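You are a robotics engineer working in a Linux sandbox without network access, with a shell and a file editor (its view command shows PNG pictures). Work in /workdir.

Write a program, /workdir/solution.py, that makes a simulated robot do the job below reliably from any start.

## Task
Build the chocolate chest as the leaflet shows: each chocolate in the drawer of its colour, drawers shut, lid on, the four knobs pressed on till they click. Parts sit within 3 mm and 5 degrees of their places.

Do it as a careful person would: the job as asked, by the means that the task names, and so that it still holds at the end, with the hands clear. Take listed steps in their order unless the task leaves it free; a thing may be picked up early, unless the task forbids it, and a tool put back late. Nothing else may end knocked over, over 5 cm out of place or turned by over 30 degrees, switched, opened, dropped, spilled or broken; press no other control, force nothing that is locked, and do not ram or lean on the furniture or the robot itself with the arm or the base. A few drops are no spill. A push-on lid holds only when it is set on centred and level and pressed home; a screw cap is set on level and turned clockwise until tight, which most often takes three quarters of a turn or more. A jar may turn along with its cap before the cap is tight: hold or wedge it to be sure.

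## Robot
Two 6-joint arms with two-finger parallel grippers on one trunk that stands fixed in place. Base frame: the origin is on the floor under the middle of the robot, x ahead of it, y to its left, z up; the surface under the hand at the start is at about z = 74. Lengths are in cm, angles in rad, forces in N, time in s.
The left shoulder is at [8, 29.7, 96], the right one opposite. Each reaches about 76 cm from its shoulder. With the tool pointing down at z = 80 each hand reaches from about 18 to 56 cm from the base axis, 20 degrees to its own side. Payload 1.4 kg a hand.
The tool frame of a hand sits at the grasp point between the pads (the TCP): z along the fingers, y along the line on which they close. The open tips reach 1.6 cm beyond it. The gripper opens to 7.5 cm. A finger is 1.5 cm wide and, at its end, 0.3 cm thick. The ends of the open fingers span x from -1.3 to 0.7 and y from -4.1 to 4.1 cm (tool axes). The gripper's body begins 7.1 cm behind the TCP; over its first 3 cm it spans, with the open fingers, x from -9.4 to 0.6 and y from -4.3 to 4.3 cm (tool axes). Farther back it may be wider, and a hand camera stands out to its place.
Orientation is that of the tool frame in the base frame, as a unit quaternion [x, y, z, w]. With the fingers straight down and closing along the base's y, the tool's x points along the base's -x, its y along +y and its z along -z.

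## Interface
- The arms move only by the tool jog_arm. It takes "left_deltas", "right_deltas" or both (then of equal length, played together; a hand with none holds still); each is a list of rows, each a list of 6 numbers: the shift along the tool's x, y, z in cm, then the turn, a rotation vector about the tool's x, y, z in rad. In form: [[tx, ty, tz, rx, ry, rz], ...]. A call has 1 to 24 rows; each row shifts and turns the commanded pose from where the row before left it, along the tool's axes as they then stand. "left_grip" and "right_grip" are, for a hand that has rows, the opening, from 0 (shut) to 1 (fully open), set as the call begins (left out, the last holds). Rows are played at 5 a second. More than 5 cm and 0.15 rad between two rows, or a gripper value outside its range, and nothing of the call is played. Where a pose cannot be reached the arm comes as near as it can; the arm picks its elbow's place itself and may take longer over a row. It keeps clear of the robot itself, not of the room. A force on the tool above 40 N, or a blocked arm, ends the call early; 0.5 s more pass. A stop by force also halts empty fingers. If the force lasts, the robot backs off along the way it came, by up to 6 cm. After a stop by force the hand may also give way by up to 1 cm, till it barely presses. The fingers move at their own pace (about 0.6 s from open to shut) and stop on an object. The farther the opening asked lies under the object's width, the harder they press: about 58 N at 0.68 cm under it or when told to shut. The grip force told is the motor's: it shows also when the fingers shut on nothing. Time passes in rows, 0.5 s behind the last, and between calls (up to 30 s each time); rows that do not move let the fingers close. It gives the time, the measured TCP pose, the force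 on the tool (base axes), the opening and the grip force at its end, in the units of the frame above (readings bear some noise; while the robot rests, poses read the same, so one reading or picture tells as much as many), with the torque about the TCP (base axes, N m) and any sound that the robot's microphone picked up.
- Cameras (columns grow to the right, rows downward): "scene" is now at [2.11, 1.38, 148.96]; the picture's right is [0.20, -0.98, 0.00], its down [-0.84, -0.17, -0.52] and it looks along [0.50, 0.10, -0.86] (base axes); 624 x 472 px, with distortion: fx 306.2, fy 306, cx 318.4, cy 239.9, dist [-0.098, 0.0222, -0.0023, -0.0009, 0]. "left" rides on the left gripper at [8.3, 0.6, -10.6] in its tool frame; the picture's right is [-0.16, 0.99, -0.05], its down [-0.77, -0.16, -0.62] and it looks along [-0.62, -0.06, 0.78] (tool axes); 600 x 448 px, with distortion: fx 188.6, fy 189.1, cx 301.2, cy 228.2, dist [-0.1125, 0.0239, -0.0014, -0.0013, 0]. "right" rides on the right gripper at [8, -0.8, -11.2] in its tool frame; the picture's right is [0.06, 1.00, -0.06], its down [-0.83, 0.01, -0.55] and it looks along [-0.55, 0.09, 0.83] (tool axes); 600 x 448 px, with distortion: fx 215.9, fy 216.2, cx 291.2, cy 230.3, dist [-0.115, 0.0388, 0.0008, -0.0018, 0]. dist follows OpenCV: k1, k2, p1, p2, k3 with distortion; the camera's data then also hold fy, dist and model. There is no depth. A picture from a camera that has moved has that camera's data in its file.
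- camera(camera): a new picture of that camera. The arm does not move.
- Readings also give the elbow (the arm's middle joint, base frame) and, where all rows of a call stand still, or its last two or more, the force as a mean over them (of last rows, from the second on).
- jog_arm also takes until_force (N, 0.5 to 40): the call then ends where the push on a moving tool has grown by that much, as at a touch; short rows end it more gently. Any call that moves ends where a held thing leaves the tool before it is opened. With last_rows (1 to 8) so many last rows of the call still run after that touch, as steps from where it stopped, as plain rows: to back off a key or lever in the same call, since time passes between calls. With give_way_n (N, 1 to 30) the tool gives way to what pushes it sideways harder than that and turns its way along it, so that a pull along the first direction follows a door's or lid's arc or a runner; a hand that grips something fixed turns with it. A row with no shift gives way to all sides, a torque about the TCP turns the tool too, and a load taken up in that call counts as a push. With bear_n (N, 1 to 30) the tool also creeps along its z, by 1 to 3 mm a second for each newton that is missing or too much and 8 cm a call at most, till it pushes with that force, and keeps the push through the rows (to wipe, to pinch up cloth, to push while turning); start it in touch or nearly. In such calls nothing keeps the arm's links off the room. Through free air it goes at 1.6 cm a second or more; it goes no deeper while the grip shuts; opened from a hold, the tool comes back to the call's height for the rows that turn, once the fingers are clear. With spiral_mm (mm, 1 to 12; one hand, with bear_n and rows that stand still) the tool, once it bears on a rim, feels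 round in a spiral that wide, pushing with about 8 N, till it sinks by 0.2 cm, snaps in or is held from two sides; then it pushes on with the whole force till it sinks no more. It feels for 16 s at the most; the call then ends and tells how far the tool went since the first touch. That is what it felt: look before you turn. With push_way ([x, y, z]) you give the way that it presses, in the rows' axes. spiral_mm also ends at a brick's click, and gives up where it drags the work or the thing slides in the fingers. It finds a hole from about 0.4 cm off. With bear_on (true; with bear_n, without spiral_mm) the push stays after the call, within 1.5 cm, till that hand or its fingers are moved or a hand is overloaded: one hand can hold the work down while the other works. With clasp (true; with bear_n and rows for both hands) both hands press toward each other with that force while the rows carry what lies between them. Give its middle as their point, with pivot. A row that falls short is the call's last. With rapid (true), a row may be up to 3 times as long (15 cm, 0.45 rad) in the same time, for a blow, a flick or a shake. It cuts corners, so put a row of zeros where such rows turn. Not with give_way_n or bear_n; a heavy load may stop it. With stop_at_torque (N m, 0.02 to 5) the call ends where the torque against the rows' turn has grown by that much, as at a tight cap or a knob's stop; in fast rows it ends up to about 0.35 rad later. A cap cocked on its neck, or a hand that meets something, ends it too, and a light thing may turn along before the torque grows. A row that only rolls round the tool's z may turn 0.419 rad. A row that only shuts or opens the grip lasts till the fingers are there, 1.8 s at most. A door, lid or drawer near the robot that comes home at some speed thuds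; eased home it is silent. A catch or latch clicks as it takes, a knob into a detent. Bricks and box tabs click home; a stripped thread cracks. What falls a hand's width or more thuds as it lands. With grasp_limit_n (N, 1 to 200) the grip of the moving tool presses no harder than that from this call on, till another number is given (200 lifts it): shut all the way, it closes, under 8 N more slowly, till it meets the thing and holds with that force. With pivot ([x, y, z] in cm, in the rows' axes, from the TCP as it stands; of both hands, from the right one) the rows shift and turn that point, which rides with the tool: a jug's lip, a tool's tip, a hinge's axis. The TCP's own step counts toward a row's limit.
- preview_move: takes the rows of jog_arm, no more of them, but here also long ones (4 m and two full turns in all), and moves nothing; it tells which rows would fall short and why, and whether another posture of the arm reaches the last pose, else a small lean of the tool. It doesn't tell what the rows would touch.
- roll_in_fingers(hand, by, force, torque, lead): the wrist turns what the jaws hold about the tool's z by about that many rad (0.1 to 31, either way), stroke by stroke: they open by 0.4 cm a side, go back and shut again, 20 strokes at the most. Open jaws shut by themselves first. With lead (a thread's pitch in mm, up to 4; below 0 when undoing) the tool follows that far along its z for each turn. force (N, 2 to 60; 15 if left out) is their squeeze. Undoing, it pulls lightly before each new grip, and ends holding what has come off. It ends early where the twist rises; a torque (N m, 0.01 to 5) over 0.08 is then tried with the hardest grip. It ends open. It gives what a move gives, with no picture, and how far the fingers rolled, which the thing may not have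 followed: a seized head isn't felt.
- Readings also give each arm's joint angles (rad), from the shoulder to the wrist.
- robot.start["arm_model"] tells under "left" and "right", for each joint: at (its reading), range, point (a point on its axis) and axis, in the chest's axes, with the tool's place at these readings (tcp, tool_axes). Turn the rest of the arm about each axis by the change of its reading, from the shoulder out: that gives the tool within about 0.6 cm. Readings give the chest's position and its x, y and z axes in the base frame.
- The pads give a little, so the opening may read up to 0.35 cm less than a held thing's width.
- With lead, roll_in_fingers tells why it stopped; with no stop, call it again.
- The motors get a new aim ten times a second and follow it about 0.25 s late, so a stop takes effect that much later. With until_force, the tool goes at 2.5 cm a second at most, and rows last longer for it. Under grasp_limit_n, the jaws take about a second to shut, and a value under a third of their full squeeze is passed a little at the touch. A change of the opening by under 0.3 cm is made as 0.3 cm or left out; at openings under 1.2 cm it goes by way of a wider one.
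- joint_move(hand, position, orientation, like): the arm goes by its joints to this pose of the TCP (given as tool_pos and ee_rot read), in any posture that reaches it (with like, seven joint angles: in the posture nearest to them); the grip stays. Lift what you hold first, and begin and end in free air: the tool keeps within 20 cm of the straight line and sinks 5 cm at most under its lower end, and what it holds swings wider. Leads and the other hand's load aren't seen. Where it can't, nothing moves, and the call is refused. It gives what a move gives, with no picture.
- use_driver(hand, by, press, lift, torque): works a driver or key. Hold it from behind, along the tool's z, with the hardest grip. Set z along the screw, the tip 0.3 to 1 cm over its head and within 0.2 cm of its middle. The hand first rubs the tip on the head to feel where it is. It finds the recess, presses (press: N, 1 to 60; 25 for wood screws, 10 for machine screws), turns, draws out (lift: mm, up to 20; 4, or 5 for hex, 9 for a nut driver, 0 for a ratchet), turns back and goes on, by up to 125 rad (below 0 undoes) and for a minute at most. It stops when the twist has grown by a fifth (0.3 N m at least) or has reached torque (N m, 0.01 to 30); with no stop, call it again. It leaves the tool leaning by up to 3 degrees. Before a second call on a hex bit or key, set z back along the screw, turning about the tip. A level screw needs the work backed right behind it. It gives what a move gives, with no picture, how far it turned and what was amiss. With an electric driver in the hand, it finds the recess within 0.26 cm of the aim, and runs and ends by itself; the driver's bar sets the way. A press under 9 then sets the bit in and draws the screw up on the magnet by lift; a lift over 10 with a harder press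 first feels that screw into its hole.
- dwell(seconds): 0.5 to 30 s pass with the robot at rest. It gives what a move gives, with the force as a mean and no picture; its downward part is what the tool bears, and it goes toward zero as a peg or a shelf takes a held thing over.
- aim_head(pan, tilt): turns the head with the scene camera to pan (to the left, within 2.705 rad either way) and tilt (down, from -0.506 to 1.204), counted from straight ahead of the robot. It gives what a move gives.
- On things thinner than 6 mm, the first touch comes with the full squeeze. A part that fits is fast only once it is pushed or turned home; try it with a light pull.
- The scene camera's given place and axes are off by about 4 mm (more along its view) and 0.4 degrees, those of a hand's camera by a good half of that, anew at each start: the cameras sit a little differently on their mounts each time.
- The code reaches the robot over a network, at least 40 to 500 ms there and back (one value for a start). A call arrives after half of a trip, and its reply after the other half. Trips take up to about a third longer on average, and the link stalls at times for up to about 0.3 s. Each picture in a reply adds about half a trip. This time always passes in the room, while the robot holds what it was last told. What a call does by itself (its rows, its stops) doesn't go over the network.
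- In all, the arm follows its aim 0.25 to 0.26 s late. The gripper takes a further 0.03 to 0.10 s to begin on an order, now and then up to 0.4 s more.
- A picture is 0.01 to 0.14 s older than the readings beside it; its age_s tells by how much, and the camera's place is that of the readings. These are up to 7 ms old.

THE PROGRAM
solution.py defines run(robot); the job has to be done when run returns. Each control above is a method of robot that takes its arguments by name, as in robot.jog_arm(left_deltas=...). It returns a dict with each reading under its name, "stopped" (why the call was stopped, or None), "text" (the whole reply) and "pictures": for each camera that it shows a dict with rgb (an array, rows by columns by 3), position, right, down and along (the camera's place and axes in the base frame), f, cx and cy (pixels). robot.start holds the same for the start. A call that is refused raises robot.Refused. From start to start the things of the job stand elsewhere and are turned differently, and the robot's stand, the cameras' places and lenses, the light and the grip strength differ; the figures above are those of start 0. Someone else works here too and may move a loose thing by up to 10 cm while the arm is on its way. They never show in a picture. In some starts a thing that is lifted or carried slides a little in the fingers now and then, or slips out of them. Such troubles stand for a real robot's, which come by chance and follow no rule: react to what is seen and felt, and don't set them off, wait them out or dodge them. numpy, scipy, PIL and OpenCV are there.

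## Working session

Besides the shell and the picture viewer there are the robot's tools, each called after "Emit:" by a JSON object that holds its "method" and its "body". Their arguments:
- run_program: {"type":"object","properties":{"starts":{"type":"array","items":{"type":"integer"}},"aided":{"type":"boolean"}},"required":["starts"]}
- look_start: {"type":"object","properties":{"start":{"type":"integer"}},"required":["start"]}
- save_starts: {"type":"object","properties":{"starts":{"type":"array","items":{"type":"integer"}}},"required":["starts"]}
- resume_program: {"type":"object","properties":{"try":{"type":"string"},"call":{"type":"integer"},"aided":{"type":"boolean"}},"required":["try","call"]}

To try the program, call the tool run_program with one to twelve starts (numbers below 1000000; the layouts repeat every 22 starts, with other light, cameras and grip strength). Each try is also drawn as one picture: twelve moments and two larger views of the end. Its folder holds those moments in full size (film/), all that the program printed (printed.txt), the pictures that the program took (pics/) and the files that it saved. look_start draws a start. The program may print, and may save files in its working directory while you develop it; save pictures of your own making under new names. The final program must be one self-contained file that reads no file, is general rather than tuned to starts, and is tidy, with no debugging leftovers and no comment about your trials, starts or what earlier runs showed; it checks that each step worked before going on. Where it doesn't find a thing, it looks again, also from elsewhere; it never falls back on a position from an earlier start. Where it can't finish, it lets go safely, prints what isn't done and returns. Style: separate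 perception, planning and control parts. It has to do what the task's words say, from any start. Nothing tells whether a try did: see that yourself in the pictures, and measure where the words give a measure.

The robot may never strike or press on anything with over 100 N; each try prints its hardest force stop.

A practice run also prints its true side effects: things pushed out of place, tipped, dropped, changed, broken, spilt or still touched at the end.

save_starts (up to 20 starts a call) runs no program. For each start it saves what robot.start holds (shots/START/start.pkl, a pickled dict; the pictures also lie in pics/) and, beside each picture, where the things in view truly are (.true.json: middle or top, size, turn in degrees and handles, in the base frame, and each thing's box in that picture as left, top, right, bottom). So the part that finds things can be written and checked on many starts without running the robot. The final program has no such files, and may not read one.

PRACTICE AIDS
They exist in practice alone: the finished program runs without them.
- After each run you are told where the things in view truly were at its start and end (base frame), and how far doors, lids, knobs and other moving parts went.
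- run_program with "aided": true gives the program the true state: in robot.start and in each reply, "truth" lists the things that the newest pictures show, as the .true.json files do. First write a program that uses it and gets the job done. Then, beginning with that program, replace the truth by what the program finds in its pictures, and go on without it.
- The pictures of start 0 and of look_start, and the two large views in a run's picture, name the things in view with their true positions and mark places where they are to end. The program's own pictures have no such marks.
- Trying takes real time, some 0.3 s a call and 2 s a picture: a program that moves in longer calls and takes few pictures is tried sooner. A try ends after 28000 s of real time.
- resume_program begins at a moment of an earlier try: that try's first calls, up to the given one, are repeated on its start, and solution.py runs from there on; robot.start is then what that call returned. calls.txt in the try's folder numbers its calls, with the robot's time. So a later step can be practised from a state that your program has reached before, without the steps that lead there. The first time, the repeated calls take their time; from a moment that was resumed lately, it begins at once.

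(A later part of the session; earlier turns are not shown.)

```bash
cd /workdir; cat src/h_planning.py
```

```text
# =============================================================================
# Planning 1: room for the arms
# =============================================================================

MOUNTING_BOARD = (Shape([box("black", (-20, 16.8), (-52, 52), (70, 84.8))] + [
    box("black", (-2, 12), (y - 6, y + 6), (84, 101)) for y in (-30, 30)], 3.0), np.eye(4), 1)
PARKED = {hand: np.array([0.65 * side, -0.75, 0.15, -0.2, 0, 0]) for hand, side in zip(HANDS, (1, -1))}
FULLY_OPEN = 7.5


class Room:
    """What one arm has to keep clear of. `moved` gives other poses for parts, or None for gone."""

    def __init__(self, belief, hand, moved=None, with_other_arm=True):
        self.belief, self.hand = belief, hand
        poses = {part: belief.pose(part) for part in belief.located()}
        for part, T in (moved or {}).items():
            for kin in belief.family(part):
                poses[kin] = None if T is None else T @ inv(belief.pose(part)) @ belief.pose(kin)
        self.bodies = [(part.shape, T, belief.scale) for part, T in poses.items() if T is not None]
        self.bodies += [MOUNTING_BOARD] + belief.robot_bodies(other(hand)) * with_other_arm
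        self.middles = np.array([apply(T, shape.middle * k) for shape, T, k in self.bodies])
        self.radii = np.array([shape.radius * k for shape, _, k in self.bodies])
        self.bounds = np.array([[0, 0, 1, -belief.table], *belief.walls])

    def around(self, body, limit, table=True):
        shape, T, scale = body
        if table:
            planes = self.bounds @ T
            limit = min(limit, (shape.skin @ planes[:, :3].T * scale + planes[:, 3]).min())
        apart = norm(self.middles - apply(T, shape.middle * scale), axis=1) - self.radii
        for index in np.nonzero(apart < shape.radius * scale + limit)[0]:
            limit = gap_between(body, self.bodies[index], limit)
        return limit

    def clearance(self, q, gap, load=(), limit=1.5):
        """Room round the arm at motor angles q; camera and links need more than the fingers."""
        bodies = self.belief.robot_bodies(self.hand, q, gap)
        carried = [((shape, bodies[0][1] @ local, self.belief.scale), 0) for shape, local in load]
        for body, extra in [*zip(bodies[:2] + bodies[-2:], (0, 0.2, 0, 0.5)), *carried]:
            limit = self.around(body, limit + extra) - extra
            if limit < 0:
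                break
        return limit

    def raised(self, q, height):
        """A posture with the tool higher up, leaning ahead if the arm is too short otherwise."""
        T = forward(self.hand, q)
        for lean in (0, 0.15, 0.3, 0.5):
            R = rot_exp(-lean * rot_z(q[0])[:, 1]) @ T[:3, :3]
            higher = inverse(self.hand, pose(T[:3, 3] + Z * height, R), 0.02)
            if higher is not None and higher[2] > -1.1:
                return higher
        return q - np.eye(6)[1] * height / 40

    def route(self, start, goal, gap, load=()):
        """Postures to pass through, by straight moves of the joints."""
        ends = [self.clearance(q, gap, load) for q in (start, goal)]
        tools = [forward(self.hand, q) for q in (start, goal)]
        best, best_excess = None, -np.inf
        for level in (None, 8, 12, 16, 21, 27):
            way = [start, goal]
            if level:
                way[1:1] = [self.raised(q, max(self.belief.table + level - T[2, 3], 0))
                            for q, T in zip(way, tools)]
            excess = np.inf
            for a, b in zip(way, way[1:]):
                for q in np.linspace(a, b, int(abs(b - a) @ JOINT_LEVERS / 2.5) + 2)[1:]:
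                    place = forward(self.hand, q)[:3, 3]
                    needed = min(1.4, *(end - 0.15 + 0.12 * norm(place - T[:3, 3])
                                        for end, T in zip(ends, tools)))
                    excess = min(excess, self.clearance(q, gap, load) - needed)
                    if excess < best_excess:
                        break
            if excess >= 0:
                return way[1:]
            if excess > best_excess:
                best, best_excess = way[1:], excess
        return best


JOINT_LEVERS = np.array([45, 35, 30, 20, 15, 8])


def posture_cost(q):
    """Grows toward the joints' limits, a stretched elbow and a wrist bent far aside."""
    return (max(0, 0.3 - joint_room(q)) * 6 + max(0, -0.3 - q[2]) ** 2 * 4
            + max(0, abs(q[4]) - 0.7) * 3 + 0.1 * abs(q[5]))


def posture(belief, hand, T, margin=0.05):
    q = belief.motors_for(hand, T, margin)
    return q if q is not None and q[2] > -1.2 + margin and abs(q[4]) < 1.3 else None


# =============================================================================
# Planning 2: grasps, and ways to get a part from one grasp to another
# =============================================================================

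PAD_POINT = np.array([-0.1, PAD_MIDDLE, 0.85])
ON_THE_SIDE = [rot_x(rad(angle)) for angle in (90, 108, -108)]
WORK_DEPTH = 65


def pinches(style, points, closing, width, spare, pitches, cost=0.0, leans=(0,), short=0.0, press=None):
    """Grasps that close along `closing` on each point, from above or pitched about that axis.

    A lean tips the pads out of true as they close, for more reach; the part then follows them.
    The pads stay `short` of the point. Before they close they move on by `press`, into touch.
    """
    for point, side, pitch, lean in itertools.product(points, (1, -1), pitches, leans):
        heading = math.atan2(-side * closing[0], side * closing[1])
        axes = tool_axes(heading, rad(pitch), side * closing[2] * QUARTER)
        yield SimpleNamespace(style=style, point=point - axes[:, 2] * short, width=width, spare=spare,
                              axes=axes, heading=heading, pitch=pitch, press=press,
                              lean=rot_exp(np.cross(Z, closing) * rad(lean)),
                              cost=cost + 0.25 * abs(lean) + 0.03 * lean ** 2)


_, PEG_GRASP = pinches("peg", [(0, -4.45, 1.45)], X, 0.4, 2.4, (42,), press=0.35 * Y)


@lru_cache(maxsize=None)
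def upright_grasps(kind):
    slopes = (-25, 0, 15, 30, 42, 53)
    if kind == "carcass":
        sides = [(x, y, 7.9) for x in (-6.31, 6.31) for y in (-1.2, 1.0)]
        return [*pinches("wall", sides, X, 0.32, 2.5, slopes, 0.3),
                *pinches("wall", [(x, 3.66, 7.9) for x in (-3, 0, 3)], Y, 0.32, 2.5, slopes),
                *pinches("wall", [(x, 0, 8.95) for x in (-6.31, 6.31)], X, 0.32, 2.0, slopes, 2.3),
                *pinches("wall", [(x, 3.66, 8.95) for x in (-2, 2)], Y, 0.32, 2.0, slopes, 2.0)]
    if kind == "divider":
        return [*pinches("faces", [(0, y, 2.7) for y in (-2.3, -1.2, 0, 1.2, 2.3)], X, 0.28, 2.0,
                         (20, 30, 42), leans=(0, -4, 4, -8, 8, -11, 11, -14, 14))]
    if kind == "drawer":
        return [*pinches("sides", [(0, y, 1.7) for y in (-2.8, 0, 2.5)], X, 5.33, 2.0, slopes + (36,)),
                *pinches("wall", [(x, 0, 2.3) for x in (-2.56, 2.56)], X, 0.2, 2.0, slopes, 0.7),
                *pinches("wall", [(0, 3.28, 2.3)], Y, 0.2, 2.0, slopes, 0.7),
                *pinches("wall", [(0, -3.22, 3.0)], Y, 0.32, 1.6, slopes, 2.0)]
    if kind == "shelf":
        return [*pinches("middle", [(0, y, 2.4) for y in (-1.2, 0, 1.2)], X, 0.72, 2.5, slopes),
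                *pinches("wall", [(x, 0, 2.4) for x in (-5.97, 5.97)], X, 0.2, 2.0, slopes, 1.0),
                *pinches("ends", [(0, 0, 2.4)], Y, 6.42, 2.0, slopes, 1.5)]
    point, width, spare, slopes = {"lid": (2.15 * Z, 3.6, 3.4, (0, 15, 30, 42)),
                                   "chocolate": (1.55 * Z, 2.72, 1.8, (0, 10, 20, 30, 42)),
                                   "knob": (1.65 * Z, 1.7, 1.8, (-40, 0, 20, 35, 45))}[kind]
    return [grasp for closing in [rot_z(k * math.pi / 12) @ X for k in range(12)] for grasp in (
        *pinches("round", [point], closing, width, spare, slopes),
        *pinches("round", [point], closing, width, spare, (48, 52, 54.5), short=0.2))]


@lru_cache(maxsize=None)
def turning_grasps(kind):
    """Grasps from all round, for parts that have fallen over."""
    around = [quarter + pitch for quarter in range(-180, 180, 90) for pitch in (0, 20, 40, 50, 70)]
    if kind == "carcass":
        sides = [(x, y, 8.0) for x in (-6.31, 6.31) for y in (-2.2, 0.5)]
        return [*pinches("wall", sides, X, 0.32, 2.5, around, 0.5),
                *pinches("wall", [(x, 3.66, 8.2) for x in (-2, 2)], Y, 0.32, 2.5, around, 0.5)]
    if kind == "drawer":
        return [*pinches("sides", [(0, y, 1.65) for y in (-2.0, 2.0)], X, 5.33, 2.0, around, 0.5),
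                *pinches("sides", [(x, 2.0, 1.65) for x in (-2.45, 2.45)], Z, 3.29, 2.5, around, 1.0)]
    if kind == "shelf":
        return [*pinches("middle", [(0, y, 2.2) for y in (-2.0, 2.0)], X, 0.72, 2.5, around, 0.5),
                *pinches("ends", [(x, 0, 1.0) for x in (-5.9, 0, 5.9)], Y, 6.42, 2.0, around, 1.5)]
    if kind == "divider":
        return [grasp for side in (1, -1)
                for grasp in pinches("edges", [(side * 0.95, y, 1.72) for y in (-2, 0, 2)], Z, 3.44,
                                     1.6, around, 1.0, press=-0.55 * side * X)
                if grasp.axes[0, 2] * side < -0.6]
    if kind == "lid":
        return []
    points, width, length = {"chocolate": ([Z], 2.72, 2.27),
                             "knob": ([1.25 * Z, 0.95 * Z], 1.7, 1.84)}[kind]
    return [grasp for short in (0.15, 0.5) for grasp in (
        *pinches("round", points, X, width, 2.2, around, 0.3 + short, short=short),
        *pinches("ends", [Z * length / 2], Z, length, 2.2, around, 2.0 + short, short=short))]


def lies_upright(belief, part):
    return tilt_of(belief.pose(part)) < 0.15


def lies_flat(belief, part):
    return part.kind == "divider" and abs(belief.pose(part)[2, 0]) > 0.95


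def tool_in_part(grasp, scale):
    axes = grasp.lean @ grasp.axes
    return pose(grasp.point * scale - axes @ PAD_POINT, axes)


def settled(grasp):
    return SimpleNamespace(**{**vars(grasp), "lean": np.eye(3), "cost": 0.0})


def opening_for(grasp, scale, spare=None):
    return min(grasp.width * scale + (spare or grasp.spare), FULLY_OPEN)


def backed_off(T, distance, way=None):
    return shifted(T, unit(Z - T[:3, 2] if way is None else way) * distance)


def grasp_cost(room, grasp, T, margin, spare=None, way=None):
    """How awkward a grasp is with the part at T; None if it cannot be made.

    The jaws stand `spare` wider than the part, and the hand comes and goes along `way`.
    """
    belief = room.belief
    tool = T @ tool_in_part(grasp, belief.scale)
    if tool[2, 2] > -0.45:
        return None
    at, before = (posture(belief, room.hand, U, margin) for U in (tool, backed_off(tool, 3, way)))
    if at is None or before is None:
        return None
    opening = opening_for(grasp, belief.scale, spare)
    if room.clearance(at, opening, limit=0.3) < 0.05:
        return None
    aside = room.around(belief.robot_bodies(room.hand, at, opening)[0], 0.6, table=False)
    above = room.clearance(before, opening, limit=0.6)
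    if above < 0.1:
        return None
    return (grasp.cost + max(posture_cost(at), posture_cost(before)) + 3 * (0.6 - min(aside, above))
            + 8 * max(0, abs(tool[2, 1]) - 0.25) + 20 * max(0, tool[2, 2] + 0.7))


class FreeGround:
    """The room that the table has for a part, apart from some points that are to stay clear."""

    def __init__(self, belief, part, table, keep_out):
        self.belief, self.part, self.table = belief, part, table
        others = [footprint(belief, p) for p in belief.located() if p.root() is not part]
        self.crowd = KDTree(np.vstack(others + [keep_out]))

    def room(self, points):
        return np.min([self.crowd.query(points)[0], inside(self.table, points) - 3,
                       WORK_DEPTH - points[:, 0]], axis=0)

    def spots(self):
        """Places for the part's middle, spread apart, the roomiest first."""
        spots = np.mgrid[24:57:2, -32:57:2].reshape(2, -1).T.astype(float)
        halves = (self.part.shape.high - self.part.shape.low)[:2] * self.belief.scale / 2
        room, chosen = self.room(spots), []
        merit = np.minimum(room - norm(halves), 6) - 0.08 * norm(spots - (36, 12), axis=1)
        if self.part.parent in HANDS:
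            merit -= 0.3 * np.maximum(norm(spots - ARM_BASE[self.part.parent][:2], axis=1) - 45, 0)
        for k in np.argsort(-merit):
            if room[k] > halves.min() + 1.2 and all(norm(spots[k] - spot) > 8 for spot in chosen):
                chosen.append(spots[k])
        return chosen[:7]

    def stations(self):
        """Poses (and their costs) in which the part can be let go."""
        belief, part = self.belief, self.part
        spots, turns, stations = self.spots(), [UPRIGHT], []
        if not lies_upright(belief, part):
            spots = spots[:3]
            turns = [UPRIGHT, rot_x(rad(14)), rot_x(rad(-14))] * (part.kind != "divider")
            turns += ON_THE_SIDE if part.is_round else TIPPED[part.kind]
        for R, spot, yaw in itertools.product(turns, spots, np.arange(12) * math.pi / 6):
            T = pose((*spot, belief.table), rot_z(yaw)) @ resting(part.shape, R, belief.scale)
            room = self.room(footprint(belief, part, T)).min()
            if room > 1.2:
                stations.append((T, 0.3 * max(0, 5 - room) + 0.5 * (R is not UPRIGHT)))
        return stations


def plan_transfer(belief, part, hands, end_cost, stations, avoid=()):
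    """The cheapest way to a grasp that `end_cost(hand, grasp)` accepts.

    The part may be set down at `stations` (pose, cost) on the way. Gives the first leg as
    (hand, grasp, station pose or None if that grasp is the last), or None.
    """
    grasps = upright_grasps(part.kind) + turning_grasps(part.kind) * (not lies_upright(belief, part))
    options = list(itertools.product(hands, grasps))
    tools = np.array([tool_in_part(grasp, belief.scale) for _, grasp in options])
    places = [(belief.pose(part), 0.0)] + list(stations)
    ending = np.array([np.inf if (c := end_cost(hand, settled(grasp))) is None else c
                       for hand, grasp in options])
    costs = np.full((len(places), len(options)), np.inf)
    checked, rooms = set(), {}

    def estimate(place):
        for k, ((hand, grasp), tool) in enumerate(zip(options, places[place][0] @ tools)):
            if tool[2, 2] < -0.45 and (q := posture(belief, hand, tool)) is not None:
                costs[place, k] = grasp.cost + posture_cost(q)

    def check(place, k):
        hand, grasp = options[k]
        if (place, hand) not in rooms:
            rooms[place, hand] = Room(belief, hand, {part: places[place][0]}, part.parent in HANDS)
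        cost = grasp_cost(rooms[place, hand], grasp, places[place][0], 0.14 if place else 0.05)
        failures = sum(h == hand and g is grasp for h, g in avoid)
        costs[place, k] = np.inf if cost is None else cost + 1.5 * failures
        checked.add((place, k))

    def cheapest():
        tolls = np.array([np.inf] + [4 + toll for _, toll in stations])[:, None]
        held, history = [costs[0]], []
        for _ in range(3):
            down = held[-1] + costs + tolls
            up = down.min(axis=1, keepdims=True) + costs
            history.append((down.argmin(axis=1), up.argmin(axis=0)))
            held.append(up.min(axis=0))
        total = np.array(held) + ending
        stops, k = np.unravel_index(total.argmin(), total.shape)
        steps = []
        for brought_by, taken_at in history[:stops][::-1]:
            place = taken_at[k]
            steps[:0] = [(place, brought_by[place]), (place, k)]
            k = brought_by[place]
        return total.min(), [(0, k)] + steps

    for batch in ([0], range(1, len(places))):
        for place in batch:
            estimate(place)
        total, steps = cheapest()
        while total < np.inf and not checked.issuperset(steps):
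            for step in set(steps) - checked:
                check(*step)
            total, steps = cheapest()
        if total < 4 + ending.min():
            break
    if total == np.inf:
        return None
    return *options[steps[0][1]], places[steps[1][0]][0] if len(steps) > 1 else None


def plan_pick(belief, part, *arguments):
    """Like plan_transfer; a round part on its head has no front, so it is tried in several turns."""
    for _ in range(6 if part.is_round and tilt_of(belief.pose(part)) > 3 else 0):
        if leg := plan_transfer(belief, part, *arguments):
            return leg
        part.local = part.local @ pose(R=rot_z(rad(75)))
    return plan_transfer(belief, part, *arguments)


STROKE_ANGLES = [*itertools.product((-90, -45, 0, 45, 90), (0, 20, 40), (0,)),
                 *itertools.product((-20, 0, 20), (60,), (-90, 90))]


def stroke_ways(belief, room, part):
    """The shifts over the table that bring a part into the open, with the room gained."""
    T, ways = shifted(belief.pose(part), 0.3 * Z), []
    for k, length in itertools.product(range(24), (6, 9.5)):
        way = rot_z(k * math.pi / 12) @ X * length
        gaps = [room.around((part.shape, shifted(T, way * share), belief.scale), 4, table=False)
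                for share in np.linspace(0, 1, 7)]
        if min(gaps) > min(gaps[0], 0.15) - 0.15:
            ways.append((way, gaps[-1] - 0.1 * length - 5 * (gaps[-1] < 0.6)))
    return ways


def plan_stroke(belief, part):
    """How shut fingertips can draw a part into the open: the hand, and its first and last pose.

    They bear on a plate that lies flat, and push any other part from behind.
    """
    T, scale, choices = belief.pose(part), belief.scale, []
    skin, middle = apply(T, part.shape.skin * scale), apply(T, part.shape.middle * scale)
    rooms = {hand: Room(belief, hand, {part: None}, False) for hand in HANDS}
    for hand, (way, gain) in itertools.product(HANDS, stroke_ways(belief, rooms["left"], part)):
        touch = middle + (0.55 * Z if lies_flat(belief, part)
                          else unit(way) * (((skin - middle) @ unit(way)).min() - 1.2))
        for turn, pitch, roll in np.radians(STROKE_ANGLES):
            azimuth = math.atan2(*(middle - ARM_BASE[hand])[1::-1])
            R = tool_axes(azimuth + turn, pitch) @ rot_z(roll)
            tools = [pose(touch + way * k / 3 - R[:, 2] * FINGER_TIP, R) for k in range(4)]
            postures = [posture(belief, hand, tool) for tool in tools]
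            if all(q is not None for q in postures):
                cost = 0.3 * norm(tools[-1][:2, 3] - (38, 10)) - gain + posture_cost(postures[0])
                choices.append((cost, hand, tools, postures))
    for _, hand, tools, postures in sorted(choices, key=lambda choice: choice[0]):
        if (all(rooms[hand].clearance(q, 0) > 0.1 for q in postures)
                and Room(belief, hand, None, False).clearance(postures[0], 0) > -0.1):
            return hand, tools[0], tools[-1]
    return None


def plan_tipping(belief, hand, drawer, spots):
    """Postures that turn a held drawer over above one of some spots, as low as the hand allows."""
    room, load = Room(belief, hand, {drawer: None}, False), [(drawer.shape, drawer.local)]
    middle, choices = apply(drawer.local, drawer.shape.middle), []

    def lowest(spot, angles):
        pitch, side, roll = np.radians(angles)
        R = rot_y(-pitch) @ rot_x(side) @ rot_z(roll) @ TOOL_DOWN
        span = spot - ARM_BASE[hand][:2]
        aside = (R @ (middle - WRIST_IN_TOOL))[1] / norm(span)
        R = rot_z(math.atan2(span[1], span[0]) - math.asin(np.clip(aside, -1, 1))) @ R
        for height in np.arange(5, 13, 0.7):
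            q = inverse(hand, pose(np.append(spot, belief.table + height) - R @ middle, R), 0.02)
            if q is not None and room.clearance(q, belief.arms[hand].gap, load) > 0.9:
                return height + 20 * (R @ drawer.local[:3, 2])[2], q
        return np.inf, None

    for spot, pitch, side in itertools.product(spots, (-20, 0, 20), (-1, 1)):
        angles = pitch, 85 * side, -(90 + pitch) * side
        costs, way = zip(*(lowest(spot, step) for step in np.linspace((40, 0, 0), angles, 9)))
        if max(costs) < np.inf:
            choices.append((costs[-1], list(way)))
    return min(choices, key=lambda choice: choice[0], default=(0, None))[1]


def plan_view(belief, hand, target, distance, unlike=(), room_needed=3.0, along=None):
    """A posture from which the hand's camera sees a point, if wanted roughly along a line."""
    room, mount = Room(belief, hand), belief.mounts[hand]
    azimuth = math.atan2(*(target - ARM_BASE[hand])[1::-1])
    choices = []
    for turn, pitch, slant in itertools.product(range(-100, 101, 25), (-20, 0, 20, 40, 55), (8, 22)):
        R = tool_axes(azimuth + rad(turn), rad(pitch))
        sight = R @ rot_y(-rad(slant)) @ Z
        q = posture(belief, hand, pose(target - sight * distance - R @ mount[:3, 3], R), 0.1)
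        if q is not None and sight[2] < -0.45:
            sameness = sum(math.exp(-norm(q[3:] - seen[3:]) ** 2 / 0.6) for seen in unlike)
            askew = 0 if along is None else 1 - abs(sight @ along)
            choices.append((posture_cost(q) + 0.2 * norm(q - belief.arms[hand].q) + 3 * sameness
                            + 5 * askew, q, sight))
    for _, q, sight in sorted(choices, key=lambda choice: choice[0]):
        line = target - np.outer(np.arange(4, distance - 4, 0.25), sight)
        hidden = any((moved_planes(s.planes, T, k) @ np.c_[line, np.ones(len(line))].T).max(axis=1).min() < 0
                     for s, T, k in room.bodies if norm(apply(T, s.middle * k) - target) > 2)
        if not hidden and room.clearance(q, FULLY_OPEN, limit=room_needed + 0.1) > room_needed:
            return q
    return None


def work_zone(home, scale):
    """Points that cover the ground needed under and in front of the chest."""
    spots = np.mgrid[-8.25:8.3:1.5, -13:5.1:1, 0:1].reshape(3, -1).T
    return apply(home, spots * scale)[:, :2]


def footprint(belief, part, T=None):
    return apply(belief.pose(part) if T is None else T, part.shape.skin[::7] * belief.scale)[:, :2]


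def in_the_way(belief, carcass, home, margin=2.0):
    zone = work_zone(home, belief.scale)
    return [part for part in belief.located() if part is not carcass and part.parent is None
            and norm(footprint(belief, part)[:, None] - zone, axis=2).min() < margin]


def plan_home(belief, carcass, table):
    """Where to build: within reach of both hands, the open front toward the left shoulder."""
    choices = []
    for reach, bearing in itertools.product((45, 46.5, 48), np.radians(range(-48, -22, 3))):
        spot = ARM_BASE["left"] * (1, 1, 0) + rot_z(bearing)[:, 0] * reach + Z * belief.table
        home = pose(spot, rot_z(bearing - QUARTER))
        camera_x = apply(home, (3.1, -25, 0))[0]
        cost = (sum(9 if part.kind == "stand" else 1 for part in in_the_way(belief, carcass, home))
                + 0.1 * abs(reach - 45) + 0.3 * max(0, norm((spot - ARM_BASE["right"])[:2]) - 46)
                + 2 * max(0, 20.5 - camera_x)
                + max(0, 3 - inside(table, footprint(belief, carcass, home)).min()))
        choices.append((cost, home))
    return min(choices, key=lambda choice: choice[0])[1]
```

```bash
cd /workdir; cat src/j_control.py
```

```text
# =============================================================================
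# Control: soft joints with friction, steered by their readings and by sight
# =============================================================================

FRICTION = np.array([4, 1, 6, 6, 6, 5]) / 1000
SHOULDER_FRICTION_BY_LOAD = 0.0014
STOP_SCATTER = np.array([1.0, 1.5, 2.0, 2.0, 2.2, 2.0]) / 1000
RUN_UP = np.array([0, 12, -13, 14, 12, 12]) / 1000
STIFFNESS = np.array([80, 80, 80, 10, 10, 10]) * 100
JOINT_SETS = np.array(list(itertools.product((0.0, 1.0), repeat=6)))


class Trouble(Exception):
    """A step did not work out; it may be tried again."""


class Link:
    """The robot's controls, with an ear for clicks and for word that an arm touches something."""

    def __init__(self, robot):
        self.robot, self.clicks, self.leaning = robot, 0, False

    def call(self, control, **arguments):
        try:
            reply = getattr(self.robot, control)(**arguments)
        except self.robot.Refused as refusal:
            raise Trouble(f"{control} is refused: {refusal}") from refusal
        self.clicks += any(line.startswith("heard") and ("snap" in line or "click" in line)
                           for line in reply["text"].splitlines())
        self.leaning = "leant on" in reply["text"]
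        return reply


def gauge(tool, points, axes, tolerance):
    """The matrix that turns a shift and turn of the tool into errors of points that it carries.

    The errors are taken along `axes`, in units of `tolerance` (for all, by axis or by point).
    """
    return np.vstack([np.c_[axes.T, -axes.T @ skew(point - tool[:3, 3])] / allowed[:, None]
                      for point, allowed in zip(points, np.broadcast_to(tolerance, points.shape))]
                     + [np.eye(6)[3:] / 0.06])


def tool_gauge(tool, tolerance):
    return gauge(tool, apply(tool, [(0, -2, 1), (0, 2, 1), (-1, 0, -1)]), np.eye(3), tolerance)


def play(aims, **options):
    """Play motor aims, given for one arm or both, as rows; False if the robot stopped early."""
    link, belief = next((arm.link, arm.belief) for arm in aims)
    reply = link.call("jog_arm", **{arm.hand + "_deltas": arm.rows(aims[arm]) for arm in aims}, **options)
    belief.read(reply)
    for arm in aims:
        arm.aim = arm.q if reply["stopped"] else aims[arm][-1]
        pressed = abs(arm.aim - arm.q) > 0.003
        belief.arms[arm.hand].play[pressed] = np.sign(arm.aim - arm.q)[pressed]
    if reply["stopped"]:
        for arm in aims:
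            arm.restate()
        for part in (arm.holding() for arm in aims):
            if part and "left the tool" in reply["stopped"]:
                belief.lose(part)
                raise Trouble(f"the {part.name} has slipped out")
    return not reply["stopped"]


def clasp(rest, forces):
    """Let arms push with given forces, without leaving their `rest` postures."""
    goals = {arm: q + jacobian(arm.hand, q)[:3].T @ forces[arm] / STIFFNESS for arm, q in rest.items()}
    count = max(len(arm.steps(arm.aim, goal, 0.8)) for arm, goal in goals.items())
    return play({arm: [*np.linspace(arm.aim, goal, min(count, 22) + 1)[1:], goal]
                 for arm, goal in goals.items()})


class Arm:
    """One arm. It keeps the commanded pose, and learns how far each joint stops short of it."""

    def __init__(self, link, belief, hand):
        self.link, self.belief, self.hand = link, belief, hand
        self.aim, self.grasp = self.q, None
        self.bias, self.friction, self.way = np.zeros(6), FRICTION.copy(), np.zeros(6)
        self.restate()

    @property
    def q(self):
        return self.belief.arms[self.hand].q

    @property
    def gap(self):
        return self.belief.arms[self.hand].gap

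    @property
    def tool(self):
        return self.belief.pose(self.hand)

    def holding(self):
        return next((part for part in self.belief.parts if part.parent == self.hand), None)

    def restate(self):
        """Set the commanded pose outright, so that program and robot agree on it."""
        T = forward(self.hand, np.clip(self.aim, JOINT_LOW + 0.01, JOINT_HIGH - 0.01))
        with suppress(Trouble):
            self.belief.read(self.link.call(
                "joint_move", hand=self.hand, position=T[:3, 3].tolist(),
                orientation=Rotation.from_matrix(T[:3, :3]).as_quat().tolist()))

    def relax(self):
        """Drop what is left of the last command, and with it any push."""
        if self.send(self.steps(self.aim, self.q, 3.0)):
            self.restate()

    def rows(self, aims):
        poses = [forward(self.hand, q) for q in [self.aim, *aims]]
        return [untwist(inv(a) @ b).tolist() for a, b in zip(poses, poses[1:])]

    def send(self, aims, opening=None, **options):
        if opening is not None:
            options[self.hand + "_grip"] = float(np.clip(opening / FULLY_OPEN, 0, 1))
        return all(play({self: aims[first:first + 24]}, **options) for first in range(0, len(aims), 24))

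    def steps(self, start, goal, step):
        """Even steps of the joints, each within `step` cm and the turn that a row allows."""
        for count in itertools.count(int(abs(goal - start).max() / 0.14) + 1):
            aims = np.linspace(start, goal, count + 1)
            poses = [forward(self.hand, q) for q in aims]
            if (np.array([separation(a, b) for a, b in zip(poses, poses[1:])]) < (step, 0.13)).all():
                return list(aims[1:])

    def sweep(self, postures, opening=None, step=3.2):
        """Pass through postures; if the robot stops on the way, go on more slowly."""
        for number, posture_ in enumerate(postures, 1):
            for slower in (1, 2, 3):
                aims = self.steps(self.aim, posture_, step / slower)
                if number == len(postures):
                    aims[-1:] = [posture_ + ([self.aim, *aims][-2] - posture_) * k for k in (0.3, 0, 0)]
                if self.send(aims, opening):
                    break
            else:
                return False
        return self.arrived()

    def arrived(self):
        """The robot holds back from its own body without a word; the readings tell."""
        there = abs(self.aim - self.q).max() < 0.06 and not self.link.leaning
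        if not there:
            self.relax()
        return there

    def travel(self, q, opening=None):
        if abs(q - self.q).max() > 0.3:
            self.restate()
        held = [part for part in self.belief.located() if part.root().parent == self.hand]
        back = inv(self.tool)
        room = Room(self.belief, self.hand, dict.fromkeys(held))
        load = [(part.shape, back @ self.belief.pose(part)) for part in held]
        return self.sweep(room.route(self.q, q, max(self.gap, opening or 0), load), opening)

    def shut(self, squeeze, opening):
        return self.send([self.aim], opening, grasp_limit_n=squeeze)

    def open(self, opening):
        return self.send([self.aim], min(opening, FULLY_OPEN))

    def motors(self, T):
        """Motor angles that truly bring the tool to T, with all known errors taken out."""
        q = self.belief.motors_for(self.hand, T, -0.02)
        if q is None:
            return None
        return q + self.belief[self.hand, "offset"] - self.belief.joint_error(self.hand, q)

    def lead(self, way):
        """How far the aim of each joint must be ahead of it to move it that way."""
        load = abs(gravity_torques(self.hand, self.q)) * np.eye(6)[1]
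        return self.bias + way * (self.friction + SHOULDER_FRICTION_BY_LOAD * load)

    def follow(self, moves, **options):
        """Turn the joints by each row of `moves` in turn, leading them by friction and play."""
        belief, taken_up = self.belief, self.belief.arms[self.hand].play
        way, furthest, aims = np.zeros(6), np.zeros(6), []
        for move in moves:
            turning = abs(move - furthest) > np.where(way == 0, 1e-5, 0.002)
            way = np.where(turning, np.sign(move - furthest), way)
            furthest = np.where((move - furthest) * way > 0, move, furthest)
            slack = -belief[self.hand, "play"] * (way - taken_up) * abs(way)
            aims += self.steps(aims[-1] if aims else self.aim, self.q + move + slack + self.lead(way), 4.5)
        self.way = way
        return self.send(aims + aims[-1:], **options)

    def glide(self, poses, step=0.6, care=None, **options):
        """Move the tool along straight lines.

        `care` is a gauge of the errors that matter. Joints whose move would add more scatter
        than it removes error stay where they are.
        """
        path = [U for a, b in zip([self.tool, *poses], poses) for U in straight(a, b, step, 0.1)]
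        targets = [self.motors(T) for T in [self.tool, *path]]
        if any(q is None for q in targets):
            return False
        moves = np.array(targets[1:]) - targets[0]
        active, wanted = self.choose_joints(moves, care)
        moves += np.outer(np.linspace(0, 1, len(moves) + 1)[1:], wanted - moves[-1])
        return self.follow(moves * active, **options)

    def withdraw(self, way=None):
        for distance in (3, 2):
            if self.glide([backed_off(self.tool, distance, way)], step=1.0):
                break

    def lift(self, up):
        """Raise the hand; if its load sticks, pull harder by aiming higher."""
        start = self.tool
        for height in (2.5, 3.5, 4.5, 6.0):
            goals = [shifted(start, up * height * share) for share in (1, 0.7, 0.4, 0)]
            self.glide([next((T for T in goals if self.motors(T) is not None), start)])
            if (self.tool[:3, 3] - start[:3, 3]) @ up > 1.0:
                break

    def nudge(self, T, care):
        """A small move. Most joints would stick and then jump, so they take a run-up."""
        start, goal = self.motors(self.tool), self.motors(T)
        if start is None or goal is None:
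            return False
        active, wanted = self.choose_joints(np.array([goal - start]), care)
        return self.follow([wanted - RUN_UP * active * k for k in (1, 1, 0.5, 0)])

    def choose_joints(self, moves, care):
        J = (tool_gauge(self.tool, 0.1) if care is None else care) @ jacobian(
            self.hand, self.q + moves[-1] + self.belief[self.hand, "offset"])
        needed, choices = abs(moves).max(axis=0) > 0.02, []
        for active in JOINT_SETS[(JOINT_SETS >= needed).all(axis=1)]:
            wanted = moves[-1] * active
            wanted += np.linalg.solve((J * active).T @ (J * active) + np.eye(6) * 300,
                                      (J * active).T @ J @ (moves[-1] - wanted))
            miss = np.sum((J @ (wanted - moves[-1])) ** 2) + np.sum((J * active * STOP_SCATTER) ** 2)
            choices.append((miss + 1e3 * (not active.any()), active, wanted))
        return min(choices, key=lambda choice: choice[0])[1:]

    def learn_friction(self, start):
        """After a move through free air: see how far the joints have stopped short."""
        error = (self.aim - self.q - self.lead(self.way)).clip(-0.012, 0.012) * abs(self.way)
        error *= (abs(self.q - start) > 0.0012) | (error * self.way > 0) | (RUN_UP != 0)
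        self.bias = (self.bias + 0.4 * error).clip(-0.015, 0.015)
        self.friction = (self.friction + 0.15 * error * self.way).clip(FRICTION - 0.004, 0.015)

    def miss(self, T, care):
        """The largest error by a gauge, between the tool and T."""
        tool = self.tool
        return abs(care @ np.r_[T[:3, 3] - tool[:3, 3], rot_log(T[:3, :3] @ tool[:3, :3].T)]).max()

    def trim(self, T, care, tries=4):
        """Correct by the readings till the tool is at T, as the gauge has it."""
        for _ in range(tries):
            start, near = self.q, separation(self.tool, T)[0] < 0.8
            if self.miss(T, care) < 1 or not (
                    (self.nudge(T, care) if near else self.glide([T], 1.0)) and self.arrived()):
                break
            self.learn_friction(start)
        return self.miss(T, care) < 1
```

```bash
cd /workdir; cat src/k_skills.py
```

```text
# =============================================================================
# Skills 1: looking and searching
# =============================================================================

OVERVIEW = dict(pan=0.25, tilt=0.95)
SEARCH_GRID = ((55, 10), (55, 35), (35, 42), (28, 15), (35, -18), (55, -18))


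class Observer:
    def __init__(self, robot):
        self.link, self.belief = Link(robot), Belief(robot.start)
        self.lenses = {hand: Lens(robot.start["pictures"][hand]) for hand in HANDS}
        self.arms = {hand: Arm(self.link, self.belief, hand) for hand in HANDS}
        add = self.belief.add_part
        self.carcass, self.lid, self.shelf = add("carcass"), add("lid"), add("shelf")
        self.drawers = {flavour: add("drawer", flavour) for flavour in FLAVOURS}
        self.stand, self.divider = add("stand"), add("divider")
        self.chocolates = {flavour: add("chocolate", flavour) for flavour in FLAVOURS}
        self.knobs = [add("knob") for _ in BAYS]
        self.belief.put(self.divider, self.stand, pose(Z * STAND_FLOOR), np.zeros(6))
        self.table = None

    def park(self, hands=HANDS):
        for hand in hands:
            if abs(self.arms[hand].q - PARKED[hand]).max() > 0.1:
                self.arms[hand].travel(PARKED[hand])

    def use(self, hand):
        self.park([other(hand)])
        return self.arms[hand]

    def view(self, camera):
        shot = self.link.call("camera", camera=camera)["pictures"][camera]
        if camera not in self.lenses:
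            self.lenses[camera] = Lens(shot)
        return View(self.belief, camera, self.lenses[camera], shot)

    def look(self, arm, *focus):
        """Take a picture with a hand. If nothing is where it should be, the hand itself is off."""
        view = self.view(arm.hand)
        track(view, focus)
        loose = [part for part in view.fits if part.parent is None]
        if sum(map(view.denies, loose)) > 1 and not any(map(view.confirms, loose)):
            self.belief.loosen((arm.hand, "drift"), JOINT_DRIFT * 8)
            track(view, focus)
        return view

    def look_at(self, point, distance, *focus, hand=None, **wishes):
        """Look at a point with the given or else the nearer hand; with the other if need be."""
        first = hand or min(HANDS, key=lambda name: norm(point - ARM_BASE[name]))
        for name in (first, other(first)):
            arm = self.use(name)
            q = plan_view(self.belief, name, point, distance, room_needed=1.5, **wishes)
            if q is not None and not arm.holding() and arm.travel(q, FULLY_OPEN):
                break
        return self.look(arm, *focus)

    def inspect(self, part, **wishes):
        middle = apply(self.belief.pose(part), part.shape.middle)
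        return self.look_at(middle, 19 + part.shape.radius, *part.lineage(), **wishes)

    def survey(self):
        """Look over the whole table from the head: what has moved, and what is missing?"""
        belief = self.belief
        self.park()
        belief.loosen("scene", HEAD_DOUBT * 0.3)
        view = self.view("scene")
        if self.table is None:
            self.table = table_outline(view)
            belief.walls.append(side_wall(self.table))
        loose = [part for part in belief.located() if part.parent is None]
        track(view, loose)
        covers = [belief.pose(part) for part in belief.parts
                  if part.tumbled and not part.located and not part.is_round]
        for part in loose:
            if (view.denies(part) and view.fits[part].shown > 0.8 and view.fits[part].fill < 0.55
                    and all(norm((T - belief.pose(part))[:2, 3]) > 12 for T in covers)):
                part.located = False
        for part in belief.parts:
            if not part.located and not part.tumbled:
                find(view, part, self.table)
        return view

    def calibrate(self, arm):
        """Look at the large parts from unlike postures, which shows the arm's own errors."""
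        belief, seen = self.belief, []
        ahead = np.array([42, ARM_BASE[arm.hand][1] / 2])
        targets = sorted((part for part in belief.located() if part.shape.radius > 4),
                         key=lambda part: norm(belief.pose(part)[:2, 3] - ahead) - 4 * part.shape.radius)
        for distance, room_needed in ((30, 7), (26, 5), (22, 3.5), (20, 3), (20, 3)):
            for part in targets:
                middle = apply(belief.pose(part), Z * part.shape.high[2] * 0.8)
                q = plan_view(belief, arm.hand, middle, distance, seen, room_needed)
                if q is not None:
                    seen.append(q)
                    arm.travel(q, FULLY_OPEN)
                    view = self.view(arm.hand)
                    track_fingers(view)
                    track(view)
                    break

    def is_in_haunt(self, part):
        """Look whether a lost part is in the seat that it came from or was going to."""
        haunt, part.haunt = part.haunt, None
        if haunt is None or not haunt[0].root().located:
            return False
        self.belief.put(part, *haunt, ANY_WAY * 0.1)
        view = self.inspect(part, along=Z if part.kind == "chocolate" else None)
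        if view.confirms(part) or track_part(view, part, 2.0 if part.kind == "drawer" else 0.7):
            part.tumbled = part.kind == "chocolate" and spot_in_drawer(view, part, part.parent) is None
        if part.tumbled:
            self.belief.lose(part)
        return part.located

    def likely_spots(self, part, view):
        """Where to look closely for a part that the head's view has not made out."""
        belief, last = self.belief, self.belief.pose(part)[:2, 3]
        patches = sightings(view, part, joined(belief.pieces(part)), view.bodies().values(), self.table)
        spots = [spot for pixel in patches if (spot := on_level(view, pixel, 1.0))[0] < 78]
        if part.is_round and self.lid.parent is None:
            spots += [apply(belief.pose(drawer), 2 * Z) for drawer in self.drawers.values()]
        spots += [np.append(last, belief.table + 1)] * part.tumbled
        spots = sorted(spots, key=lambda spot: norm(spot[:2] - last) or 8)[:6]
        return spots + [np.append(spot, belief.table + 1) for spot in SEARCH_GRID]

    def locate(self, part):
        """Look for a part till it is found: from the head, then closely from two sides."""
        part = part.root()
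        if part.located or self.is_in_haunt(part):
            return
        view = self.survey()
        if part.located:
            return
        for spot in self.likely_spots(part, view):
            part.tumbled = True
            view = self.look_at(spot, 23 + part.shape.radius, along=Z)
            if find_in_drawers(view, part):
                return
            if make_out(view, part, self.table, spot):
                view = self.inspect(part, hand=view.name, unlike=[self.arms[view.name].q])
                if make_out(view, part, self.table) or not view.denies(part):
                    return
                part.located = False
        raise Trouble(f"the {part.name} is not to be seen")


# =============================================================================
# Skills 2: picking up, setting down and changing the grasp
# =============================================================================

FULL_SQUEEZE = 200
SQUEEZE = {"chocolate": 1.5, "knob": FULL_SQUEEZE, "sides": 6.0, "faces": 6.0, "ends": 1.0, "edges": 6.0}
FINGER_END = np.array([-0.1, PAD_MIDDLE, FINGER_TIP - 0.25])
HANDOVER = pose((37, 16, 21), rot_z(rad(65)))


class Worker(Observer):
    def __init__(self, robot):
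        super().__init__(robot)
        self.home, self.failed_grasps = None, []

    def go(self, arm, tool, opening=None):
        q = posture(self.belief, arm.hand, tool, 0.0)
        if q is None or not arm.travel(q, opening):
            raise Trouble(f"the {arm.hand} hand does not get to its place")

    def is_still_there(self, arm, part):
        """Look at a part that is about to be grasped."""
        sought = self.stand if part.parent is self.stand else part
        view = self.look(arm, sought, sought.root())
        if sought.parent is None and (view.confirms(sought) or view.denies(sought)):
            if sought.tumbled or view.fits[sought].merit < 1.35:
                make_out(view, sought, self.table)
        if view.denies(sought) and sought.parent not in HANDS:
            if view.fits[sought].support < 0.3 or view.fits[sought].fill < 0.7:
                self.belief.lose(sought)
        return sought.located

    def approach(self, arm, part, grasp):
        """Bring the open jaws round a part; False if it lies otherwise than planned for."""
        belief, planned = self.belief, self.belief.pose(part)

        def target():
            return belief.pose(part) @ tool_in_part(grasp, belief.scale)

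        for distance in (7, 2.5):
            q = posture(belief, arm.hand, backed_off(target(), distance), 0.01)
            if q is not None:
                arm.travel(q, opening_for(grasp, belief.scale))
                if not self.is_still_there(arm, part):
                    self.failed_grasps.append((arm.hand, grasp))
                    raise Trouble(f"the {part.name} is not where it was")
                if ((np.array(separation(planned, belief.pose(part))) > (1.5, 0.25)).any()
                        or posture(belief, arm.hand, target(), 0.01) is None):
                    return False
        if separation(arm.tool, target())[0] > 5 or not any(
                arm.trim(target(), tool_gauge(target(), tolerance)) for tolerance in (0.15, 0.35)):
            self.failed_grasps.append((arm.hand, grasp))
            arm.withdraw()
            raise Trouble(f"the hand does not get to the {part.name}")
        if grasp.press is not None:
            arm.glide([shifted(target(), belief.pose(part)[:3, :3] @ grasp.press)], step=0.2)
        return True

    def pick(self, arm, part, grasp):
        """Shut the jaws that stand round a part, and lift it; till then the grasp counts as failed."""
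        belief, giver = self.belief, self.arms.get(part.parent)
        width, seated = grasp.width * belief.scale, isinstance(part.parent, Part)
        up = belief.pose(part)[:3, :3] @ grasp.lean[:, 2] if seated else Z
        self.failed_grasps.append((arm.hand, grasp))
        arm.shut(SQUEEZE.get(part.kind, SQUEEZE.get(grasp.style, FULL_SQUEEZE)),
                 width - 0.2 if grasp.style == "edges" else 0)
        if abs(arm.gap + 0.08 - width) > (1.2 if part is self.lid else 0.4):
            arm.open(opening_for(grasp, belief.scale))
            arm.withdraw()
            raise Trouble(f"the fingers have missed the {part.name}")
        part.haunt = (part.parent, part.local) if seated else None
        self.take_hold(arm, part, grasp)
        if giver:
            giver.open(FULLY_OPEN)
            giver.withdraw(-giver.tool[:3, 2])
        if grasp.style == "peg":
            arm.glide([shifted(arm.tool, belief.pose(part)[:3, :3] @ (0, -8, 0.6))], step=0.5)
        arm.lift(up)
        self.check_hold(arm, part, self.look(arm, part))
        self.failed_grasps.pop()

    def take_hold(self, arm, part, grasp):
        """The pads centre the part and lay its faces flat against them."""
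        belief = self.belief
        belief.attach(part, arm.hand)
        belief.loosen(part, (0.06, 0.3, 0.06, 0.08, 0.02, 0.08))
        R = part.local[:3, :3]
        lever, closing = R @ grasp.point * belief.scale, R @ grasp.axes[:, 1]
        J = np.array([[*Y, *np.cross(lever, Y)], [0, 0, 0, *X], [0, 0, 0, *Z]])
        error = np.r_[PAD_MIDDLE - part.local[1, 3] - lever[1], np.cross(closing, Y)[::2]]
        flat = 0.025 if grasp.style in ("round", "ends", "edges") else 0.005
        information = np.diag(np.array([0.04, flat, flat]) ** -2)
        belief.update(belief.columns(part, J), information, information @ error)
        arm.grasp = settled(grasp)

    def check_hold(self, arm, part, view):
        """The opening tells little of a thin wall or of a light hold; then the picture decides."""
        width, light = arm.grasp.width * self.belief.scale, arm.grasp.style == "edges"
        felt = arm.gap > min(0.45 * width, 1.0) and not light
        seen = (width < 0.25 or light) and not view.denies(part) and self.is_between_fingers(part)
        if not (felt or seen):
            self.belief.lose(part)
            arm.open(opening_for(arm.grasp, self.belief.scale))
            raise Trouble(f"the {part.name} is not in the hand")
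        if view.denies(part) and view.fits[part].fill < 0.85 and not track_part(view, part, 1.5):
            raise Trouble(f"the {part.name} has shifted in the hand")
        if part.kind == "drawer" and part.local[1, :3] @ arm.grasp.axes[:, 1] < 0:
            raise Trouble(f"the {part.name} is the wrong way round")
        if not self.is_between_fingers(part):
            raise Trouble(f"the {part.name} is sliding out of the hand")

    def is_between_fingers(self, part):
        tips = apply(inv(part.local), FINGER_END) / self.belief.scale
        outside = norm(tips - np.clip(tips, part.shape.low, part.shape.high))
        return outside < 0.35 + 0.5 * part.is_round

    def let_go(self, arm, part, parent, local, spare=None, way=None):
        self.belief.put(part, parent, local, (ON_TABLE if parent is None else ANY_WAY) * 0.12)
        part.tumbled = False
        arm.open(max(arm.gap, 0) + (spare or arm.grasp.spare))
        arm.withdraw(way)

    def set_down(self, arm, part, T):
        belief = self.belief
        for height in (2.0, 1.2, 0.6):
            q = posture(belief, arm.hand, shifted(T, Z * height) @ inv(part.local), 0.01)
            if q is not None and arm.travel(q):
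                break
        else:
            raise Trouble(f"the {part.name} does not get to its place")
        view = self.look(arm, part)
        if view.denies(part):
            track_part(view, part, 1.5)
        above = shifted(T, Z * 0.4) @ inv(part.local)
        arm.trim(above, gauge(above, apply(T, part.shape.boxes[0]), np.eye(3), (0.3, 0.3, 0.12)))
        arm.glide([shifted(above, -Z * 0.5)], step=0.3)
        rest, may_roll = come_to_rest(belief, part, belief.pose(part)), part.is_round and part.tumbled
        self.let_go(arm, part, None, shifted(rest, -Z * belief.table))
        part.tumbled, part.haunt = not lies_upright(belief, part), None
        part.glimpses = [[Guess(1.7, 0, rest, False)]]
        if may_roll or self.look(arm, part).denies(part):
            belief.lose(part)
            self.locate(part)

    def ground(self, part):
        zone = work_zone(self.home, self.belief.scale)
        return FreeGround(self.belief, part, self.table, zone[:0] if part is self.carcass else zone)

    def stations(self, part):
        return self.ground(part).stations()

    def put_aside(self, arm):
        """Set a held part down: right below if there is room, else in a free place."""
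        belief, part = self.belief, arm.holding()
        room, tool = Room(belief, arm.hand, {part: None}, False), inv(part.local)
        self.use(arm.hand)
        places = [come_to_rest(belief, part, belief.pose(part))] + [T for T, _ in self.stations(part)]
        lost = [belief.pose(gone) for gone in belief.parts if not gone.located]
        places.sort(key=lambda T: any(norm((T - last)[:2, 3]) < 11 for last in lost))
        for fall, T in itertools.product((0, 0.6, 1.2, 2.5), places):
            q = posture(belief, arm.hand, shifted(T, Z * (fall + 0.6)) @ tool, 0.03)
            if q is not None and room.clearance(q, arm.gap + 2, [(part.shape, part.local)]) > 0.4:
                return self.set_down(arm, part, shifted(T, Z * fall))
        raise Trouble(f"there is no place for the {part.name}")

    def empty(self, drawer):
        """The fingers do not get round what lies loose in a drawer, so it is tipped out."""
        belief = self.belief
        if drawer.parent is self.carcass:
            arm = self.use("left")
            if not self.approach(arm, drawer, PEG_GRASP):
                return
            self.pick(arm, drawer, PEG_GRASP)
        else:
            arm = self.fetch(drawer, lambda _, g: 0 if (g.style, g.pitch) == ("sides", 42) else None)
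        way = plan_tipping(belief, arm.hand, drawer, self.ground(drawer).spots()[:4])
        if way is None or not (arm.travel(way[0]) and arm.sweep(way[1:])):
            raise Trouble(f"the {drawer.name} cannot be tipped")
        shaken = way[-1] + np.eye(6)[0] * 0.06 * -np.sign(way[-1][4])
        arm.send((arm.steps(way[-1], shaken, 4.5) + arm.steps(shaken, way[-1], 4.5)) * 6)
        for part in belief.family(drawer)[1:]:
            belief.lose(part)
        arm.sweep([q - np.eye(6)[1] * 0.06 for q in way[::-1]])
        self.put_aside(arm)

    def draw_out(self, part):
        """A part that cannot be grasped is looked at anew; if that has been done, it is shifted."""
        stroke = part.tumbled and plan_stroke(self.belief, part)
        if stroke:
            hand, first, last = stroke
            arm, down = self.use(hand), -Z * lies_flat(self.belief, part)
            self.go(arm, shifted(first, Z), 0)
            self.look(arm, part)
            arm.glide([shifted(first, down * 0.8), shifted(last, down * (0.6 + part.local[2, 3]))])
            arm.withdraw(Z)
        self.belief.lose(part)

    def hold_out(self, plate):
        """A plate that lies flat is taken by its edges and held upright for the other hand."""
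        belief = self.belief

        def end_cost(hand, grasp):
            square, sticks_out = abs(grasp.axes[0, 2]) > 0.99, grasp.point[1] * grasp.axes[1, 0] < -1
            return 0 if hand == "right" and square and sticks_out else None

        if plate.local[2, 3] > 0.5 and plan_stroke(belief, plate):
            self.draw_out(plate)
        arm = self.fetch(plate, end_cost)
        plate.local = max(half_turns(belief, plate, plate.local), key=lambda T: T[2, 0] + T[0, 1])
        self.go(arm, shifted(HANDOVER, Z * belief.table) @ inv(plate.local))
        self.check_hold(arm, plate, self.look(arm, plate))

    def fetch(self, part, end_cost):
        """Get a part into a hand with a grasp that `end_cost` accepts; gives the arm."""
        belief = self.belief
        for _ in range(9):
            self.locate(part)
            if part.tumbled and part.parent in self.drawers.values():
                self.empty(part.parent)
                raise Trouble(f"the {part.name} had fallen into a drawer")
            holder = self.arms.get(part.parent)
            if holder and end_cost(holder.hand, holder.grasp) is not None:
                return self.use(holder.hand)
            if holder and part is not self.divider:
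                self.put_aside(holder)
                continue
            if part.kind == "drawer" and part.facing < FACING_SURE and lies_upright(belief, part):
                self.inspect(part, along=belief.pose(part)[:3, 1])
            stands = part is not self.divider or not lies_upright(belief, part)
            hands = [hand for hand in HANDS if not self.arms[hand].holding()]
            leg = plan_pick(belief, part, hands, end_cost, self.stations(part) if stands else [],
                            self.failed_grasps)
            if leg is None:
                if part.parent is None:
                    self.draw_out(part)
                raise Trouble(f"there is no way to grasp the {part.name}")
            hand, grasp, station = leg
            arm = self.arms[hand] if holder else self.use(hand)
            if self.approach(arm, part, grasp):
                self.pick(arm, part, grasp)
                if station is not None:
                    self.set_down(self.use(hand), part, station)
        raise Trouble(f"the {part.name} does not come to hand")

    def move(self, part, places):
        """Move a part over the table to the first of some places (pose, cost) that it can go to."""
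        @lru_cache(maxsize=None)
        def room(hand, index):
            return Room(self.belief, hand, {part: places[index][0]}, False)

        def best_place(hand, grasp):
            for index, (T, toll) in enumerate(places):
                cost = grasp_cost(room(hand, index), grasp, T, 0.05 if part.parent == hand else 0.12)
                if cost is not None:
                    return cost + toll, T
            return None, None

        arm = self.fetch(part, lambda hand, grasp: best_place(hand, grasp)[0])
        self.set_down(arm, part, best_place(arm.hand, arm.grasp)[1])
```

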